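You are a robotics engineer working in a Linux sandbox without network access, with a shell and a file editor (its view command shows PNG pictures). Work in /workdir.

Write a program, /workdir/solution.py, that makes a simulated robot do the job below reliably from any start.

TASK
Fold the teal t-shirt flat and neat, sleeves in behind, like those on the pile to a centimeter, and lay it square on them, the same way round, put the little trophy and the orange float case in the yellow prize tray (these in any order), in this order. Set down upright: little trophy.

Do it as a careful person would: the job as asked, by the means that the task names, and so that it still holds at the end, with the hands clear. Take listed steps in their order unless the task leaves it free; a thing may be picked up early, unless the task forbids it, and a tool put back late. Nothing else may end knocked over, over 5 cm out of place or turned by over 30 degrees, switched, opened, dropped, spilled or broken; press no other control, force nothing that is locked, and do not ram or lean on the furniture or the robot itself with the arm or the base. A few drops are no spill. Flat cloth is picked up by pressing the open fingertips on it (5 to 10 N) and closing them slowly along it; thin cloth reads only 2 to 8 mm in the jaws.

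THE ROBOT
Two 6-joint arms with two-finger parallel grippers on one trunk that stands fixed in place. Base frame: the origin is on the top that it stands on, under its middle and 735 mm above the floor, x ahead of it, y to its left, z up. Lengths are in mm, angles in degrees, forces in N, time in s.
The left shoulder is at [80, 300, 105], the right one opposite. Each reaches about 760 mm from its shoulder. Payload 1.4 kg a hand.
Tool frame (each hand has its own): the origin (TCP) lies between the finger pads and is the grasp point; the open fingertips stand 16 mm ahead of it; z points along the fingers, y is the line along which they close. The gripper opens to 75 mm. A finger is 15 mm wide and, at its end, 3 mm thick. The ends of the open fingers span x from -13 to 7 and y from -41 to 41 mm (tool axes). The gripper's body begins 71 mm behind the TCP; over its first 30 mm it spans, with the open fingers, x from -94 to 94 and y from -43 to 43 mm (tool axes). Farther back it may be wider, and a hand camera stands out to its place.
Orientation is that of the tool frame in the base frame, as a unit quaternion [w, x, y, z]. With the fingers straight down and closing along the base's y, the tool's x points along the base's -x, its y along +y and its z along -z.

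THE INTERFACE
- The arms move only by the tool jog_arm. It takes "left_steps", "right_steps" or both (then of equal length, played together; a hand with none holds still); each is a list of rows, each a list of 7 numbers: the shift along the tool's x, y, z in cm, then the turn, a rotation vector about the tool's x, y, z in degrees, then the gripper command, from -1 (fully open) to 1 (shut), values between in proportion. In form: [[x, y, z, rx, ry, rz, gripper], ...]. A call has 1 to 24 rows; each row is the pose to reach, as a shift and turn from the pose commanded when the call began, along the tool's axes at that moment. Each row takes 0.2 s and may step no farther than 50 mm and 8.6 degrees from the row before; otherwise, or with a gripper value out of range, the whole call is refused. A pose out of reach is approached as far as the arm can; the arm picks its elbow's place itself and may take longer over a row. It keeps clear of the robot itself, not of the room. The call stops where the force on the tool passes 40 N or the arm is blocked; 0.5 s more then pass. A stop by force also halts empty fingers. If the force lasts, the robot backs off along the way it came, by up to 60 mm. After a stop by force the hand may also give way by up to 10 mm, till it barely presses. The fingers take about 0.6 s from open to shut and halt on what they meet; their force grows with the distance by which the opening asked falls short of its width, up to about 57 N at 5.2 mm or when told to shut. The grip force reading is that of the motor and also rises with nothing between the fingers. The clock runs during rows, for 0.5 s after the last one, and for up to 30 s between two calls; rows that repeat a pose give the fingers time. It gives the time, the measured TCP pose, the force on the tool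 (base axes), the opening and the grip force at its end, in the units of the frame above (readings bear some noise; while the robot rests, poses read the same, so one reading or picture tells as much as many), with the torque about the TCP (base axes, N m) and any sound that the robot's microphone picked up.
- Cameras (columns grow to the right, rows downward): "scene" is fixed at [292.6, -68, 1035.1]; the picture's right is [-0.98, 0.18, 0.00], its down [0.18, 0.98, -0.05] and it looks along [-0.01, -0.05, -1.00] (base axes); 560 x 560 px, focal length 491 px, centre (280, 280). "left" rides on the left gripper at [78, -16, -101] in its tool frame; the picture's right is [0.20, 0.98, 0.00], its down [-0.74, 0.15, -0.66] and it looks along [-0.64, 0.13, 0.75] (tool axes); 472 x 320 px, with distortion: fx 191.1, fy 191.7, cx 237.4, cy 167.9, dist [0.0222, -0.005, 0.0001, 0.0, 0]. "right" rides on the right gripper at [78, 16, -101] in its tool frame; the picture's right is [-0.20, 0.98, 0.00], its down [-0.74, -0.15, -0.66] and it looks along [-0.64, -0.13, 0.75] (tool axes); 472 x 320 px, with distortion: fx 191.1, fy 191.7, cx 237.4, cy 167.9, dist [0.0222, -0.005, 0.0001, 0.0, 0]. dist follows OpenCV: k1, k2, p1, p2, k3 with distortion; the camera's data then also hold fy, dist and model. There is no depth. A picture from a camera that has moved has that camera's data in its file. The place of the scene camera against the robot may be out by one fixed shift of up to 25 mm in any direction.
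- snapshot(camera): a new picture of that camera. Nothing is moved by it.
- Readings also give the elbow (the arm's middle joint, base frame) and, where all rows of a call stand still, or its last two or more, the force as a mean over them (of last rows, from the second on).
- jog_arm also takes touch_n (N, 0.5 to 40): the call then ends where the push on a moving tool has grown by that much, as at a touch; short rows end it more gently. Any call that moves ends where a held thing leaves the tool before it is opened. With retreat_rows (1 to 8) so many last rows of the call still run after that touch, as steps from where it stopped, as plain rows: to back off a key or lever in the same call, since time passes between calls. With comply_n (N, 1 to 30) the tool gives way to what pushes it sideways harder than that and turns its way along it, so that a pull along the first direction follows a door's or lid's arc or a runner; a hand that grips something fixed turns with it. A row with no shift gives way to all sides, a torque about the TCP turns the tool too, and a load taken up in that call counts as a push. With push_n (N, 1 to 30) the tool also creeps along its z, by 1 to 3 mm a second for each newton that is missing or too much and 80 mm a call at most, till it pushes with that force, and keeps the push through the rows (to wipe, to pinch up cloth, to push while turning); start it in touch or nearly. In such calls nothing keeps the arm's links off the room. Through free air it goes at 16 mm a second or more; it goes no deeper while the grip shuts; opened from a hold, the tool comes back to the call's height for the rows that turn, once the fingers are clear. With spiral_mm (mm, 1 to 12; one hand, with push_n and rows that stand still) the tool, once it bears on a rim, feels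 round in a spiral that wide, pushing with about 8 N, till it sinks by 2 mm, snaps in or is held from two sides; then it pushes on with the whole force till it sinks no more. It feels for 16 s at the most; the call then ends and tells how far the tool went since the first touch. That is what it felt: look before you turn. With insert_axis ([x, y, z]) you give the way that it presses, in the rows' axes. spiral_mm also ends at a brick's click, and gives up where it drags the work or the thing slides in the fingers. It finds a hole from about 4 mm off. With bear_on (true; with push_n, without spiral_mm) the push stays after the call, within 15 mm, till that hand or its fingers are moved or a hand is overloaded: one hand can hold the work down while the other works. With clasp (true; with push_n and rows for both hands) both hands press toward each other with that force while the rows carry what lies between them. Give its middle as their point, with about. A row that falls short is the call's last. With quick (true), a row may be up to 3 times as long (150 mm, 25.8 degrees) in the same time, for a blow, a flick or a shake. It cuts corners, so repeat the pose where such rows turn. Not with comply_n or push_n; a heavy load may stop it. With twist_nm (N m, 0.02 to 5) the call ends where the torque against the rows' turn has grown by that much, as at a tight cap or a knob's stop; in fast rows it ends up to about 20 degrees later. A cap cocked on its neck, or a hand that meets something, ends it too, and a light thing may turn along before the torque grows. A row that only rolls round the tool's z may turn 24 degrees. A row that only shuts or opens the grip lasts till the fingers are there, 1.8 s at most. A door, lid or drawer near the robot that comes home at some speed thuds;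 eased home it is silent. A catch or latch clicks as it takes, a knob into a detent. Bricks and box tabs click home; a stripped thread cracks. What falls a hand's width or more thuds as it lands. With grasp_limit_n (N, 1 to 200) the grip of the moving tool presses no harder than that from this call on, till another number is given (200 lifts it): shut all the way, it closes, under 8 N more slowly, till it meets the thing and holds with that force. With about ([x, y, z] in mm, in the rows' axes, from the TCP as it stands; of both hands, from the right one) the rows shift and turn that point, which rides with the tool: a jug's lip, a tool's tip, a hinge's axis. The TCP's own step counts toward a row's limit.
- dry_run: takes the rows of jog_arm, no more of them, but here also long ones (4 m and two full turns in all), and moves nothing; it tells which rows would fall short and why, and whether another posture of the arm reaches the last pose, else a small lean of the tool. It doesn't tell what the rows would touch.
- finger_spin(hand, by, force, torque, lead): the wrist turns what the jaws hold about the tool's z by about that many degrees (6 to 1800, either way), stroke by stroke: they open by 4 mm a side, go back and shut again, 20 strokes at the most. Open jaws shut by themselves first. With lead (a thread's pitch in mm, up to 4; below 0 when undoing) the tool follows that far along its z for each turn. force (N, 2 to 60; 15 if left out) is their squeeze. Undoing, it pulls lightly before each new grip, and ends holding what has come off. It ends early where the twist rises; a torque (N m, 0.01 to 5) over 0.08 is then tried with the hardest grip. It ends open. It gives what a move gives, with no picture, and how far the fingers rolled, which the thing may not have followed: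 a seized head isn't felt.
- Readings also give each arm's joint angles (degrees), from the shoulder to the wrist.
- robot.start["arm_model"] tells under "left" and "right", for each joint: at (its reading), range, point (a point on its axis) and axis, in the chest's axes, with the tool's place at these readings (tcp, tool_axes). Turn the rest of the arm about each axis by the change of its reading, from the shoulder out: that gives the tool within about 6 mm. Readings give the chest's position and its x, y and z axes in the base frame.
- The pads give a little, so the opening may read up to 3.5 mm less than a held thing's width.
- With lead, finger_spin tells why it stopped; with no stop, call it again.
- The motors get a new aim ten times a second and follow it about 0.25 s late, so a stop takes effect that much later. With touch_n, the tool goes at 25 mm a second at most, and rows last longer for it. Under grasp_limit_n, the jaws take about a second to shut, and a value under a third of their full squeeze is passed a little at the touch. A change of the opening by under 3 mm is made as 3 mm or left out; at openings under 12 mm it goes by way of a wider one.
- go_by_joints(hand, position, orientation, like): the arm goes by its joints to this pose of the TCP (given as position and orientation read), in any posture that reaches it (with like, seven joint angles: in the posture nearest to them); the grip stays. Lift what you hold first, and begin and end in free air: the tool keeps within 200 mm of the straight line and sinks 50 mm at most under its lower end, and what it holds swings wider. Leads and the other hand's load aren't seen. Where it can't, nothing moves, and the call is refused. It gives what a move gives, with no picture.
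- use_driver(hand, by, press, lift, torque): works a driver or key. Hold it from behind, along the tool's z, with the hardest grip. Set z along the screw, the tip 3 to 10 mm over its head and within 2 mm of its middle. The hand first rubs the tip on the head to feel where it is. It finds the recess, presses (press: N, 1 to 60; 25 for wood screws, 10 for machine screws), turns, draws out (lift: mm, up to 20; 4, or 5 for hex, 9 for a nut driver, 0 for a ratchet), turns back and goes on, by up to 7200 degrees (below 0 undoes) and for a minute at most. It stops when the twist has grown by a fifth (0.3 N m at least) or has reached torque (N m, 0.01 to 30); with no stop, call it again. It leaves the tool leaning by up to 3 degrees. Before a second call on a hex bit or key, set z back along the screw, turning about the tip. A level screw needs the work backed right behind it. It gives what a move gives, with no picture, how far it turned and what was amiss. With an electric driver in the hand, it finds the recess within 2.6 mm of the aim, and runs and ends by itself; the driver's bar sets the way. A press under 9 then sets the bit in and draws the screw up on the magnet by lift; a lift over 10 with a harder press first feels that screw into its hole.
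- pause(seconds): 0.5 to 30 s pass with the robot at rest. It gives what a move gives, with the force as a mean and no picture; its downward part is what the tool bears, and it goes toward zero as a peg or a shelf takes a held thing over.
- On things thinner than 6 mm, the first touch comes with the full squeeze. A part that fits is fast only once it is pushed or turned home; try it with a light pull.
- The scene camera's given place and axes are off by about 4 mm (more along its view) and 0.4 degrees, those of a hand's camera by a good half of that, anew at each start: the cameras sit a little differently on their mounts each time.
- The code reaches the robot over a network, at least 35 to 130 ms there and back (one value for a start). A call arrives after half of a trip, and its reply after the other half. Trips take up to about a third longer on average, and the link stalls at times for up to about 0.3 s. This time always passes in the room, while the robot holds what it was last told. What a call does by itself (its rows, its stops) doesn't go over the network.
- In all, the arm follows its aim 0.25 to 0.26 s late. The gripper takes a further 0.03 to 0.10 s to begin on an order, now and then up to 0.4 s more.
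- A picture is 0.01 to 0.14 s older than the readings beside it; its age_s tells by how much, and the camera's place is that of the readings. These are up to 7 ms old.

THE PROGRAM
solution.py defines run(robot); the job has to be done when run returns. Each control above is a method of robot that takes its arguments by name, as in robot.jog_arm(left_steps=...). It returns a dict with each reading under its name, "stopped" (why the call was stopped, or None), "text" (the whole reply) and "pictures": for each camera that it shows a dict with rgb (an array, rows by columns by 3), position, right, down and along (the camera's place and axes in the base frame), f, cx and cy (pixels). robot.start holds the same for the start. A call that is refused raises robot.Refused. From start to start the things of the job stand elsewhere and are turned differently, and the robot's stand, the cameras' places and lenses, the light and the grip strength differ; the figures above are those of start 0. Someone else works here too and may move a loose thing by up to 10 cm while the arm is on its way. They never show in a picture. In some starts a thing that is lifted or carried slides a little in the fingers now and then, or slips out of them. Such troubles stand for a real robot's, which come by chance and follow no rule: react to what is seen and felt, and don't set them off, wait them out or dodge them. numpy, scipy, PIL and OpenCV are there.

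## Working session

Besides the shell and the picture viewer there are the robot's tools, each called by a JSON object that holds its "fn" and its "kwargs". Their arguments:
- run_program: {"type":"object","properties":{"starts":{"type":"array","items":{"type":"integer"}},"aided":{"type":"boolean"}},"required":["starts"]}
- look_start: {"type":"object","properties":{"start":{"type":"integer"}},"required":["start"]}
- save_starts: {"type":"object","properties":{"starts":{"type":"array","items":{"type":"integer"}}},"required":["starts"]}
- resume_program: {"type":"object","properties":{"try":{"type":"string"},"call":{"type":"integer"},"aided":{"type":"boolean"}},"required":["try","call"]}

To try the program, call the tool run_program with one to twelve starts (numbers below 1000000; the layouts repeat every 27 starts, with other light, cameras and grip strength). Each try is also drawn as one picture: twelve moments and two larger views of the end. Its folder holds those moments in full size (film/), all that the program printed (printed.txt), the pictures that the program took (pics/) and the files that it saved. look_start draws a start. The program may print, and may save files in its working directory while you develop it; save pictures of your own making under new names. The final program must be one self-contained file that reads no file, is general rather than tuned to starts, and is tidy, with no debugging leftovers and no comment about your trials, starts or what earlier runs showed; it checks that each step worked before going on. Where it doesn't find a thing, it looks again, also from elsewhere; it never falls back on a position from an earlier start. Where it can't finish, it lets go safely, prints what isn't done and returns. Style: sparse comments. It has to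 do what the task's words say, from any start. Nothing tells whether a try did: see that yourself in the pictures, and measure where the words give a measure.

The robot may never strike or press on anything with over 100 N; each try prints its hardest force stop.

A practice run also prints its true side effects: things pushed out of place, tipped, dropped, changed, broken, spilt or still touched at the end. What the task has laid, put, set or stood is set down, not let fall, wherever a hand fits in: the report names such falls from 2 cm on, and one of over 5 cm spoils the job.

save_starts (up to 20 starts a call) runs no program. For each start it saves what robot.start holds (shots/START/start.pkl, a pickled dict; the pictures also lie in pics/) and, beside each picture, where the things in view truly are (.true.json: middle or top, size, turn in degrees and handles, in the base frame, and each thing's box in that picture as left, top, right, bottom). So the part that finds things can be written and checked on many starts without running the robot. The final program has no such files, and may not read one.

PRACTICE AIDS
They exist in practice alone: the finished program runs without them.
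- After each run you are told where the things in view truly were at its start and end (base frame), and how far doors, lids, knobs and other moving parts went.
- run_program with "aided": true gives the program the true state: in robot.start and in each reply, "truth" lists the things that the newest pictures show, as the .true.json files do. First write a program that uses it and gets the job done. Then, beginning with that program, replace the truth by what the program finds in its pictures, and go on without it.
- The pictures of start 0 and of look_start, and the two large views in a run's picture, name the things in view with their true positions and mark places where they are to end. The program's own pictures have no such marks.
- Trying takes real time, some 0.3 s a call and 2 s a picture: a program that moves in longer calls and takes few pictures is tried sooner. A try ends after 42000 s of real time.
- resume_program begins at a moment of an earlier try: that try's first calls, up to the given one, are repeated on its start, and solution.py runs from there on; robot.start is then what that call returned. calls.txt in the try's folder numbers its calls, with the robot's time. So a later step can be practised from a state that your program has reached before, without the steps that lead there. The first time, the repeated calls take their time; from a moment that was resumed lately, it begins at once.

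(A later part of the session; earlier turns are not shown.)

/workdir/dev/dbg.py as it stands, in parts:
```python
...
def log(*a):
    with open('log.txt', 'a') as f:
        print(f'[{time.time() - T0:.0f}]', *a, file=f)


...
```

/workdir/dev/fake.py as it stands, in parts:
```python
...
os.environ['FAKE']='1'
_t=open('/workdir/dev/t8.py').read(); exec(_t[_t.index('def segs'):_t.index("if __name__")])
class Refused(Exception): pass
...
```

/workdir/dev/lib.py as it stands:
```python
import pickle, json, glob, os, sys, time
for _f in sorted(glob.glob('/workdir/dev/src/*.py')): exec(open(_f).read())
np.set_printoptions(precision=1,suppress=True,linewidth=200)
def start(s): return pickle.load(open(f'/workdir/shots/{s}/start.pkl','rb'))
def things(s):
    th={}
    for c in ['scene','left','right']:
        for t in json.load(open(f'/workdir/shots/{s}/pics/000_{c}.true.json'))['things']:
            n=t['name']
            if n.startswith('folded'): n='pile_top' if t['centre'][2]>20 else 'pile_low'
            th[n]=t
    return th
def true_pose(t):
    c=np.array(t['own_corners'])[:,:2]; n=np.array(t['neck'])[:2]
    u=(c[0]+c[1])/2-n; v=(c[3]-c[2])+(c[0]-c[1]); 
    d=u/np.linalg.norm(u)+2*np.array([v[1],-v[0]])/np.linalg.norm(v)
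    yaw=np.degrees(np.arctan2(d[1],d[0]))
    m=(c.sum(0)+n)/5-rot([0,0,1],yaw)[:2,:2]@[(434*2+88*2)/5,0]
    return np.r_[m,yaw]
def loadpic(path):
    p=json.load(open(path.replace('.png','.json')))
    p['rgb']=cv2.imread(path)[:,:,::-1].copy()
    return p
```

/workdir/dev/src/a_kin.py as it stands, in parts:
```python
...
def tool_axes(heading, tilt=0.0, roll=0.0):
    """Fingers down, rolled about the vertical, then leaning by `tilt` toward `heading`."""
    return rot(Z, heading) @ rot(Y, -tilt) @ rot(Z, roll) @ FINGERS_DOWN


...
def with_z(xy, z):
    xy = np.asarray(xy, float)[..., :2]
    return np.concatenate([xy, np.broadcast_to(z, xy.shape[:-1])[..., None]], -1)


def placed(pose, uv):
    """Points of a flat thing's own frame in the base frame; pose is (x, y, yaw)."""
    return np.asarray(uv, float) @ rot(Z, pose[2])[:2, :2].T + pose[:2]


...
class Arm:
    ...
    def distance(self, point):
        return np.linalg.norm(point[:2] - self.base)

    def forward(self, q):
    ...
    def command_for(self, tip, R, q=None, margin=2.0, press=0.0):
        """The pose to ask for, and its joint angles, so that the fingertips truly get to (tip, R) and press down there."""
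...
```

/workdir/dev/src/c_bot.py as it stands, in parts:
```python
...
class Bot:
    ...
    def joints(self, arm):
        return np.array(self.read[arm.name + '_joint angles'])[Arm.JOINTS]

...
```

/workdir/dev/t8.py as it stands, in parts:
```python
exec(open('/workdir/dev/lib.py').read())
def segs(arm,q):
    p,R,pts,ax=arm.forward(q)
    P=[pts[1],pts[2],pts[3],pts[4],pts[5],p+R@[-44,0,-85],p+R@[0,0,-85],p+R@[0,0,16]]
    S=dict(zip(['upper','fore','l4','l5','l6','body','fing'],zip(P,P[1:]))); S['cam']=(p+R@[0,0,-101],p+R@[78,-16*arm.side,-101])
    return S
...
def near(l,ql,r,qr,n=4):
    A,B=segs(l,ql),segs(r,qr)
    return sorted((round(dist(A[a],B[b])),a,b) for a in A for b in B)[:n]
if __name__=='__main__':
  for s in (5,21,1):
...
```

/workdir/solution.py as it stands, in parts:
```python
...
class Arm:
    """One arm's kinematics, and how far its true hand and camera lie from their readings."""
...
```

```bash
cd /workdir; grep -h -B1 "robot's body\|other arm" runs/022_*/log.txt | grep -v '^--' | cut -c1-260 | sed 's/F=.*gap/gap/' | head -30; cat > /tmp/b.py <<'E'
exec(open('/workdir/dev/lib.py').read())
rows=[]
for d in sorted(glob.glob('/workdir/runs/02[2]_*')):
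    n=int(d.split('start')[1]); A={h:Arm(start(n),h) for h in('left','right')}
    for l in open(d+'/joints.txt'):
        h,qa,q,_,tip,aim,_=json.loads(l); a=A[h]
        def gap(q):
            p,R,J,_=a.forward(np.array(q)); cam=p+R@[78,-16*a.side,-101]
            return a.distance(cam),cam[2],a.distance(p+R@[0,0,-100]),a.distance(J[4]),a.distance(J[3]),a.distance(p)
        rows.append((gap(qa),gap(q),n,h,np.round(qa),np.abs(np.array(qa)-q).max()))
rows.sort(key=lambda r:r[0][0])
for r in rows[:22]: print(np.round(r[0]),np.round(r[1]),*r[2:5],round(r[5]))
print(A['left'].range.T)
E
python3 /tmp/b.py
```

```text
[934]  t=122.3 r aim=[134.7 -52.4   2. ] d=[0.3 0.7 4.3] dr=[-0.  -0.2 -0.1] gap=37.6 gf=0.2 
[959]  t=123.9 l aim=[134.3  93.2   5.1] d=[-5.   1.   2.3] dr=[-1.5 -1.   0. ] gap=2.7 gf=37.0 stopped in row 6 (left hand): the arm was blocked (arm near the other arm); the commanded pose is now the measured one
[959]  t=123.9 r aim=[146.1 -37.2   6.3] d=[-5.5 -4.4  3.2] dr=[ 0.5 -0.2  0.2] gap=2.9 gf=41.6 stopped in row 6 (left hand): the arm was blocked (arm near the other arm); the commanded pose is now the measured one
[959] ['stops so far: 1', 'stopped in row 6 (left hand): the arm was blocked (arm near the other arm); the commanded pose is now the measured one']
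[99]  t=46.7 r aim=[ 161.3 -246.6   65. ] d=[  5.5 -62.1  38.3] dr=[ -2.1  -8.5 -20.2] gap=74.9 gf=0.1 
[99] ["right hand out of reach, approached as far as the arm can: row 12 (row 12: the arm would meet the robot's body; short by 17.0 mm and 5.0 degrees)"]
[849]  t=114.9 r aim=[113.  -38.5   2. ] d=[-0.1 -0.4  2.4] dr=[-0.  -0.2 -0.1] gap=37.5 gf=0.1 
[886]  t=116.8 l aim=[116.8 113.5   3.7] d=[-5.3  1.2  2.2] dr=[-0.8  0.5  0.2] gap=1.2 gf=40.4 stopped in row 7 (left hand): the arm was blocked (arm near the other arm); the commanded pose is now the measured one
[886]  t=116.8 r aim=[124.9 -23.7   4.4] d=[-7.  -8.3  1.8] dr=[-0.7  0.9  0.1] gap=0.0 gf=41.2 stopped in row 7 (left hand): the arm was blocked (arm near the other arm); the commanded pose is now the measured one
[886] ['stops so far: 1', 'stopped in row 7 (left hand): the arm was blocked (arm near the other arm); the commanded pose is now the measured one']
[884]  t=124.1 r aim=[ 106.1 -111.    30. ] d=[ -9.2  -9.2 -23.1] dr=[-2.   2.  -0.3] gap=38.0 gf=0.0 
[884] ['left hand out of reach, approached as far as the arm can: row 1 (row 1: the arm would meet the other arm; short by 18.0 mm and 3.0 degrees)']
[852]  t=118.2 r aim=[136.  -32.5   3.7] d=[-4.4 -1.4 -0. ] dr=[0.2 0.5 0. ] gap=2.9 gf=55.6 
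[852] ['right hand out of reach, approached as far as the arm can: row 6 (row 6: the arm would meet the other arm; short by 3.0 mm and 0.0 degrees)']
[876]  t=119.6 r aim=[131.6 -33.8  63.7] d=[ -2.9 -12.2 -47.8] dr=[-3.8  1.   0. ] gap=30.0 gf=0.1 
[876] ['right hand out of reach, approached as far as the arm can: row 4 (row 4: the arm would meet the other arm; short by 25.0 mm and 0.0 degrees)']
[1135]  t=169.6 r aim=[ 149.  -367.4   44.1] d=[59.8 88.5  0.9] dr=[ 0.4 -0.2 43.6] gap=33.8 gf=9.3 
[1135] ["right hand out of reach, approached as far as the arm can: row 12 (row 12: the arm would meet the robot's body; short by 14.0 mm and 6.0 degrees)"]
[831]  t=118.7 r aim=[116.5 -46.3   2. ] d=[ 0.5 -0.3  2.7] dr=[ 0.1 -0.  -0.4] gap=38.0 gf=0.1 
[862]  t=120.1 l aim=[115.4  98.1   2.8] d=[-7.9  4.5  1.5] dr=[-0.9 -1.1 -0.3] gap=7.5 gf=0.6 stopped in row 5 (left hand): the arm was blocked (arm near the other arm); the commanded pose is now the measured one
[862]  t=120.1 r aim=[127.8 -31.1   4.7] d=[-7.1 -6.2  3.6] dr=[ 1.1 -0.2  0.2] gap=8.1 gf=0.8 stopped in row 5 (left hand): the arm was blocked (arm near the other arm); the commanded pose is now the measured one
[862] ['stops so far: 1', 'stopped in row 5 (left hand): the arm was blocked (arm near the other arm); the commanded pose is now the measured one']
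[997]  t=127.1 l aim=[139.5  95.4  31.1] d=[ -7.2   4.8 -25.4] dr=[1.  1.2 0.2] gap=37.8 gf=0.1 
[997] ['left hand out of reach, approached as far as the arm can: row 1 (row 1: the arm would meet the other arm; short by 14.0 mm and 2.0 degrees)']
[866]  t=119.4 r aim=[113.2 -90.7   5.3] d=[-4.3 -2.9  0.2] dr=[-0.3 -0.   0.1] gap=2.4 gf=48.2 
[866] ['right hand out of reach, approached as far as the arm can: row 6 (row 6: the arm would meet the other arm; short by 4.0 mm and 0.0 degrees)']
[902]  t=121.0 r aim=[108.9 -93.6  65.5] d=[ -3.3 -10.1 -54.2] dr=[-2.6  0.8 -0.1] gap=30.5 gf=0.0 
[902] ['right hand out of reach, approached as far as the arm can: row 3 (row 3: the arm would meet the other arm; short by 15.0 mm and 0.0 degrees)']
[  9. 246.  68. 124.  62. 104.] [  8. 244.  70. 126.  63. 106.] 15 right [  7. -43. 118.  85.  97.  -1.] 1
[ 41. 182. 115. 198. 158. 116.] [ 13. 208.  91. 164. 114. 106.] 15 right [ 28. -25. 134.  71.  90.   0.] 24
[ 54. 137.  90. 146.  92. 109.] [ 69. 137. 125. 183. 128. 147.] 26 right [-40. -43. 145.  65.  81. -38.] 47
[ 80. 116. 146. 228. 188. 146.] [ 80. 119. 146. 228. 187. 147.] 12 right [ 19. -13. 142.  51.  89.   9.] 1
[ 80. 183. 146. 228. 188. 147.] [ 80. 183. 146. 228. 187. 148.] 12 right [ 20. -18. 129.  68.  89.   9.] 0
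[ 80. 152. 146. 228. 188. 147.] [ 80. 153. 145. 228. 187. 146.] 12 right [ 20. -17. 136.  60.  89.   9.] 0
[ 80. 140. 146. 228. 188. 148.] [ 80. 141. 146. 228. 188. 147.] 12 right [ 19. -16. 138.  57.  89.   9.] 0
[ 91. 138. 129. 197. 157. 130.] [ 94. 135. 132. 198. 157. 135.] 15 right [-43. -24. 143.  60.  90. -43.] 1
[ 92. 116. 158. 239. 199. 160.] [ 93. 119. 158. 239. 198. 161.] 6 right [ 22. -11. 140.  50.  89.  10.] 0
[ 93. 183. 158. 239. 198. 160.] [ 93. 184. 158. 239. 197. 162.] 6 right [ 22. -16. 127.  67.  89.  11.] 0
[ 93. 152. 158. 239. 198. 161.] [ 93. 154. 159. 240. 199. 161.] 6 right [ 22. -14. 133.  59.  89.  11.] 0
[ 93. 140. 159. 240. 198. 161.] [ 93. 142. 159. 240. 199. 161.] 6 right [ 22. -13. 136.  56.  89.  11.] 1
[ 95. 268. 163. 199. 126. 216.] [ 97. 267. 165. 201. 128. 217.] 2 right [-55. -27. 105.  71.  91.  -7.] 0
[ 95. 268. 163. 199. 126. 216.] [ 97. 269. 165. 200. 128. 218.] 2 right [-55. -27. 105.  71.  91.  -7.] 0
[ 95. 268. 163. 199. 126. 216.] [ 98. 269. 166. 201. 129. 218.] 2 right [-55. -27. 105.  71.  91.  -7.] 1
[ 95. 268. 163. 199. 126. 216.] [ 96. 269. 164. 199. 126. 218.] 2 right [-55. -27. 105.  71.  91.  -7.] 0
[ 95. 268. 163. 199. 126. 216.] [ 96. 268. 165. 200. 127. 217.] 2 right [-55. -27. 105.  71.  91.  -7.] 0
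[ 95. 268. 163. 199. 126. 216.] [ 98. 268. 166. 201. 128. 219.] 2 right [-55. -27. 105.  71.  91.  -7.] 1
[ 95. 268. 163. 199. 126. 216.] [ 97. 269. 165. 200. 128. 218.] 2 right [-55. -27. 105.  71.  91.  -7.] 0
[ 96. 324. 161. 203. 133. 208.] [ 97. 324. 162. 203. 133. 209.] 16 left [-51. -20.  87.  85.  93.   5.] 0
[ 97. 268. 165. 203. 131. 215.] [ 98. 268. 166. 204. 133. 216.] 22 left [-57. -26. 105.  71.  89.  -2.] 0
[ 97. 268. 165. 203. 131. 215.] [ 99. 267. 167. 205. 133. 217.] 22 left [-57. -26. 105.  71.  89.  -2.] 0
[[-148.  -88.    2.  -88.    2. -118.]
 [ 173.  118.  175.   88.  178.  118.]]
```

```bash
cd /workdir; sed -n '/def segs/,/if __name__/p' dev/t8.py; cat > /tmp/n.py <<'E'
exec(open('/workdir/dev/lib.py').read())
_t=open('/workdir/dev/t8.py').read(); exec(_t[_t.index('def segs'):_t.index("if __name__")])
for d in sorted(glob.glob('/workdir/runs/022_*'))+['/workdir/runs/021_start21']:
    n=int(d.split('start')[1]); A={h:Arm(start(n),h) for h in('left','right')}; Q={}; best=(999,); last=None
    J=[json.loads(l) for l in open(d+'/joints.txt')]
    for i,(h,qa,q,_,tip,aim,_) in enumerate(J):
        Q[h]=np.array(q)
        if len(Q)==2 and not (i+1<len(J) and h=='left' and J[i+1][0]=='right'):
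            r=near(A['left'],Q['left'],A['right'],Q['right'],1)[0]
            if r[0]<best[0]: best=(*r,np.round(tip))
    print(n,best,'other arm' in open(d+'/log.txt').read())
A={h:Arm(start(0),h) for h in('left','right')}
for x in (125,140):
  for beta,lean in ((48,25),(48,32),(48,38),(40,25),(40,32),(32,32)):
    out=[]
    for (u,v,z,b) in ((30,62,3,90+beta),(30,62,30,90+beta),(130,69,55,90+beta/2),(240,69,62,90),(440,69,60,90-beta),(445,69,18,90-beta)):
        q={h:a.command_for(np.array([x+u,v*a.side,z]),tool_axes(-b*a.side,lean)) for h,a in A.items()}
        out.append('%d/J3=%d'%(near(A['left'],q['left'][2],A['right'],q['right'][2],1)[0][0],q['left'][2][2]) if all(q.values()) else None)
    print(x,beta,lean,out)
E
python3 /tmp/n.py
```

```text
def segs(arm,q):
    p,R,pts,ax=arm.forward(q)
    P=[pts[1],pts[2],pts[3],pts[4],pts[5],p+R@[-44,0,-85],p+R@[0,0,-85],p+R@[0,0,16]]
    S=dict(zip(['upper','fore','l4','l5','l6','body','fing'],zip(P,P[1:]))); S['cam']=(p+R@[0,0,-101],p+R@[78,-16*arm.side,-101])
    return S
def dist(a,b):
    t=np.linspace(0,1,25)[:,None]; A=a[0]+t*(a[1]-a[0]); B=b[0]+t*(b[1]-b[0])
    return np.linalg.norm(A[:,None]-B,axis=2).min()
def near(l,ql,r,qr,n=4):
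    A,B=segs(l,ql),segs(r,qr)
    return sorted((round(dist(A[a],B[b])),a,b) for a in A for b in B)[:n]
if __name__=='__main__':
0 (113, 'l4', 'l4', array([ 119., -106.,   90.])) False
12 (117, 'l4', 'fore', array([407.,   9.,  71.])) True
15 (187, 'cam', 'upper', array([ 222., -120.,   62.])) False
16 (113, 'l4', 'fore', array([413.,   6.,  70.])) False
2 (112, 'l4', 'fore', array([405.,  24.,  70.])) True
20 (124, 'l4', 'l4', array([ 102., -117.,    4.])) True
22 (127, 'l4', 'l4', array([143., -46.,   5.])) False
25 (110, 'l4', 'fore', array([414.,  21.,  68.])) True
26 (111, 'l4', 'l4', array([128., -81.,   4.])) False
6 (114, 'l4', 'fore', array([406.,  11.,  70.])) True
7 (114, 'l4', 'l4', array([155., -37.,  65.])) True
9 (115, 'l4', 'l4', array([109., -94.,   6.])) True
21 (127, 'l4', 'l4', array([148., -67.,   9.])) False
125 48 25 ['105/J3=131', '105/J3=126', '135/J3=114', '135/J3=96', '136/J3=25', '136/J3=40']
125 48 32 ['121/J3=132', '121/J3=128', '135/J3=116', '135/J3=101', '136/J3=54', '135/J3=61']
125 48 38 ['121/J3=133', '121/J3=128', '135/J3=118', '135/J3=106', '136/J3=68', '135/J3=73']
125 40 25 ['112/J3=133', '113/J3=128', '135/J3=115', '135/J3=96', None, '136/J3=36']
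125 40 32 ['120/J3=135', '121/J3=131', '135/J3=118', '135/J3=101', '136/J3=51', '135/J3=58']
125 32 32 ['120/J3=138', '120/J3=134', '135/J3=120', '135/J3=101', '136/J3=46', '136/J3=53']
140 48 25 ['107/J3=128', '107/J3=124', '135/J3=111', '135/J3=92', None, '136/J3=19']
140 48 32 ['121/J3=129', '121/J3=125', '135/J3=113', '135/J3=98', '136/J3=45', '136/J3=53']
140 48 38 ['121/J3=130', '121/J3=126', '135/J3=115', '135/J3=102', '136/J3=62', '135/J3=67']
140 40 25 ['114/J3=131', '114/J3=126', '135/J3=112', '135/J3=92', None, None]
140 40 32 ['121/J3=133', '121/J3=128', '135/J3=115', '135/J3=98', '136/J3=40', '136/J3=49']
140 32 32 ['120/J3=136', '120/J3=131', '135/J3=117', '135/J3=98', '136/J3=33', '136/J3=43']
```

```bash
cd /workdir; cat > /tmp/n.py <<'E'
exec(open('/workdir/dev/lib.py').read())
_t=open('/workdir/dev/t8.py').read(); exec(_t[_t.index('def segs'):_t.index("if __name__")])
A={h:Arm(start(0),h) for h in('left','right')}
for pose in ((125,0,0),(80,50,0),(90,35,4),(90,35,-4),(100,20,0)):
  pose=np.array(pose,float)
  for beta,lean in ((48,33),(48,38),(40,35)):
    out=[]
    for (u,v,z,b) in ((30,62,3,90+beta),(30,62,30,90+beta),(130,69,55,90+beta/2),(240,69,62,90),(440,69,60,90-beta),(445,69,18,90-beta)):
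        q={h:a.command_for(with_z(placed(pose,[u,v*a.side]),z),tool_axes(pose[2]-b*a.side,lean)) for h,a in A.items()}
        if not all(q.values()): out.append(None); continue
        N=[n for n in near(A['left'],q['left'][2],A['right'],q['right'][2],9) if 'fing' not in n][0]
        cam=min(A[h].distance(q[h][0]+q[h][1]@[78,-16*A[h].side,-101]) for h in A)
        out.append('%d%s c%d J3=%d J6=%d'%(N[0],N[1],cam,min(q[h][2][2] for h in A),max(abs(q[h][2][5]) for h in A)))
    print(pose,beta,lean,out[0],'|',out[1],'|',out[3],'|',out[4])
E
python3 /tmp/n.py
```

```text
[125.   0.   0.] 48 33 143l4 c229 J3=132 J6=82 | 143l4 c229 J3=128 J6=82 | 173body c308 J3=102 J6=56 | 161body c429 J3=57 J6=16
[125.   0.   0.] 48 38 159body c230 J3=133 J6=86 | 159body c229 J3=128 J6=86 | 192body c306 J3=106 J6=57 | 174body c426 J3=68 J6=16
[125.   0.   0.] 40 35 156body c211 J3=136 J6=74 | 156body c211 J3=132 J6=74 | 181body c307 J3=104 J6=56 | 171body c434 J3=58 J6=24
[80. 50.  0.] 48 33 138l4 c163 J3=130 J6=79 | 138l4 c163 J3=126 J6=79 | 173body c251 J3=106 J6=61 | 161body c371 J3=67 J6=19
[80. 50.  0.] 48 38 159body c164 J3=132 J6=85 | 159body c164 J3=128 J6=85 | 192body c250 J3=111 J6=63 | 174body c367 J3=77 J6=19
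[80. 50.  0.] 40 35 155body c145 J3=134 J6=71 | 155body c145 J3=130 J6=71 | 180body c250 J3=108 J6=62 | 171body c376 J3=69 J6=27
[90. 35.  4.] 48 33 138l4 c166 J3=129 J6=75 | 138l4 c166 J3=125 J6=75 | 173body c246 J3=101 J6=57 | 161body c368 J3=56 J6=17
[90. 35.  4.] 48 38 159body c167 J3=130 J6=78 | 159body c167 J3=126 J6=78 | 192body c245 J3=106 J6=58 | 174body c364 J3=68 J6=17
[90. 35.  4.] 40 35 155body c148 J3=133 J6=66 | 156body c148 J3=129 J6=66 | 181body c246 J3=103 J6=57 | 171body c373 J3=58 J6=25
[90. 35. -4.] 48 33 140l4 c194 J3=134 J6=85 | 140l4 c193 J3=130 J6=85 | 173body c270 J3=109 J6=61 | 161body c392 J3=70 J6=19
[90. 35. -4.] 48 38 159body c195 J3=136 J6=90 | 159body c195 J3=132 J6=90 | 192body c268 J3=112 J6=63 | 174body c388 J3=79 J6=19
[90. 35. -4.] 40 35 155body c176 J3=138 J6=77 | 156body c176 J3=134 J6=77 | 180body c269 J3=110 J6=62 | 171body c394 J3=71 J6=27
[100.  20.   0.] 48 33 140l4 c197 J3=133 J6=79 | 140l4 c197 J3=128 J6=79 | 173body c278 J3=106 J6=57 | 161body c399 J3=65 J6=17
[100.  20.   0.] 48 38 159body c198 J3=134 J6=84 | 159body c198 J3=130 J6=84 | 192body c276 J3=110 J6=58 | 174body c395 J3=75 J6=17
[100.  20.   0.] 40 35 155body c179 J3=137 J6=71 | 156body c179 J3=132 J6=71 | 181body c277 J3=108 J6=58 | 171body c404 J3=66 J6=25
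```

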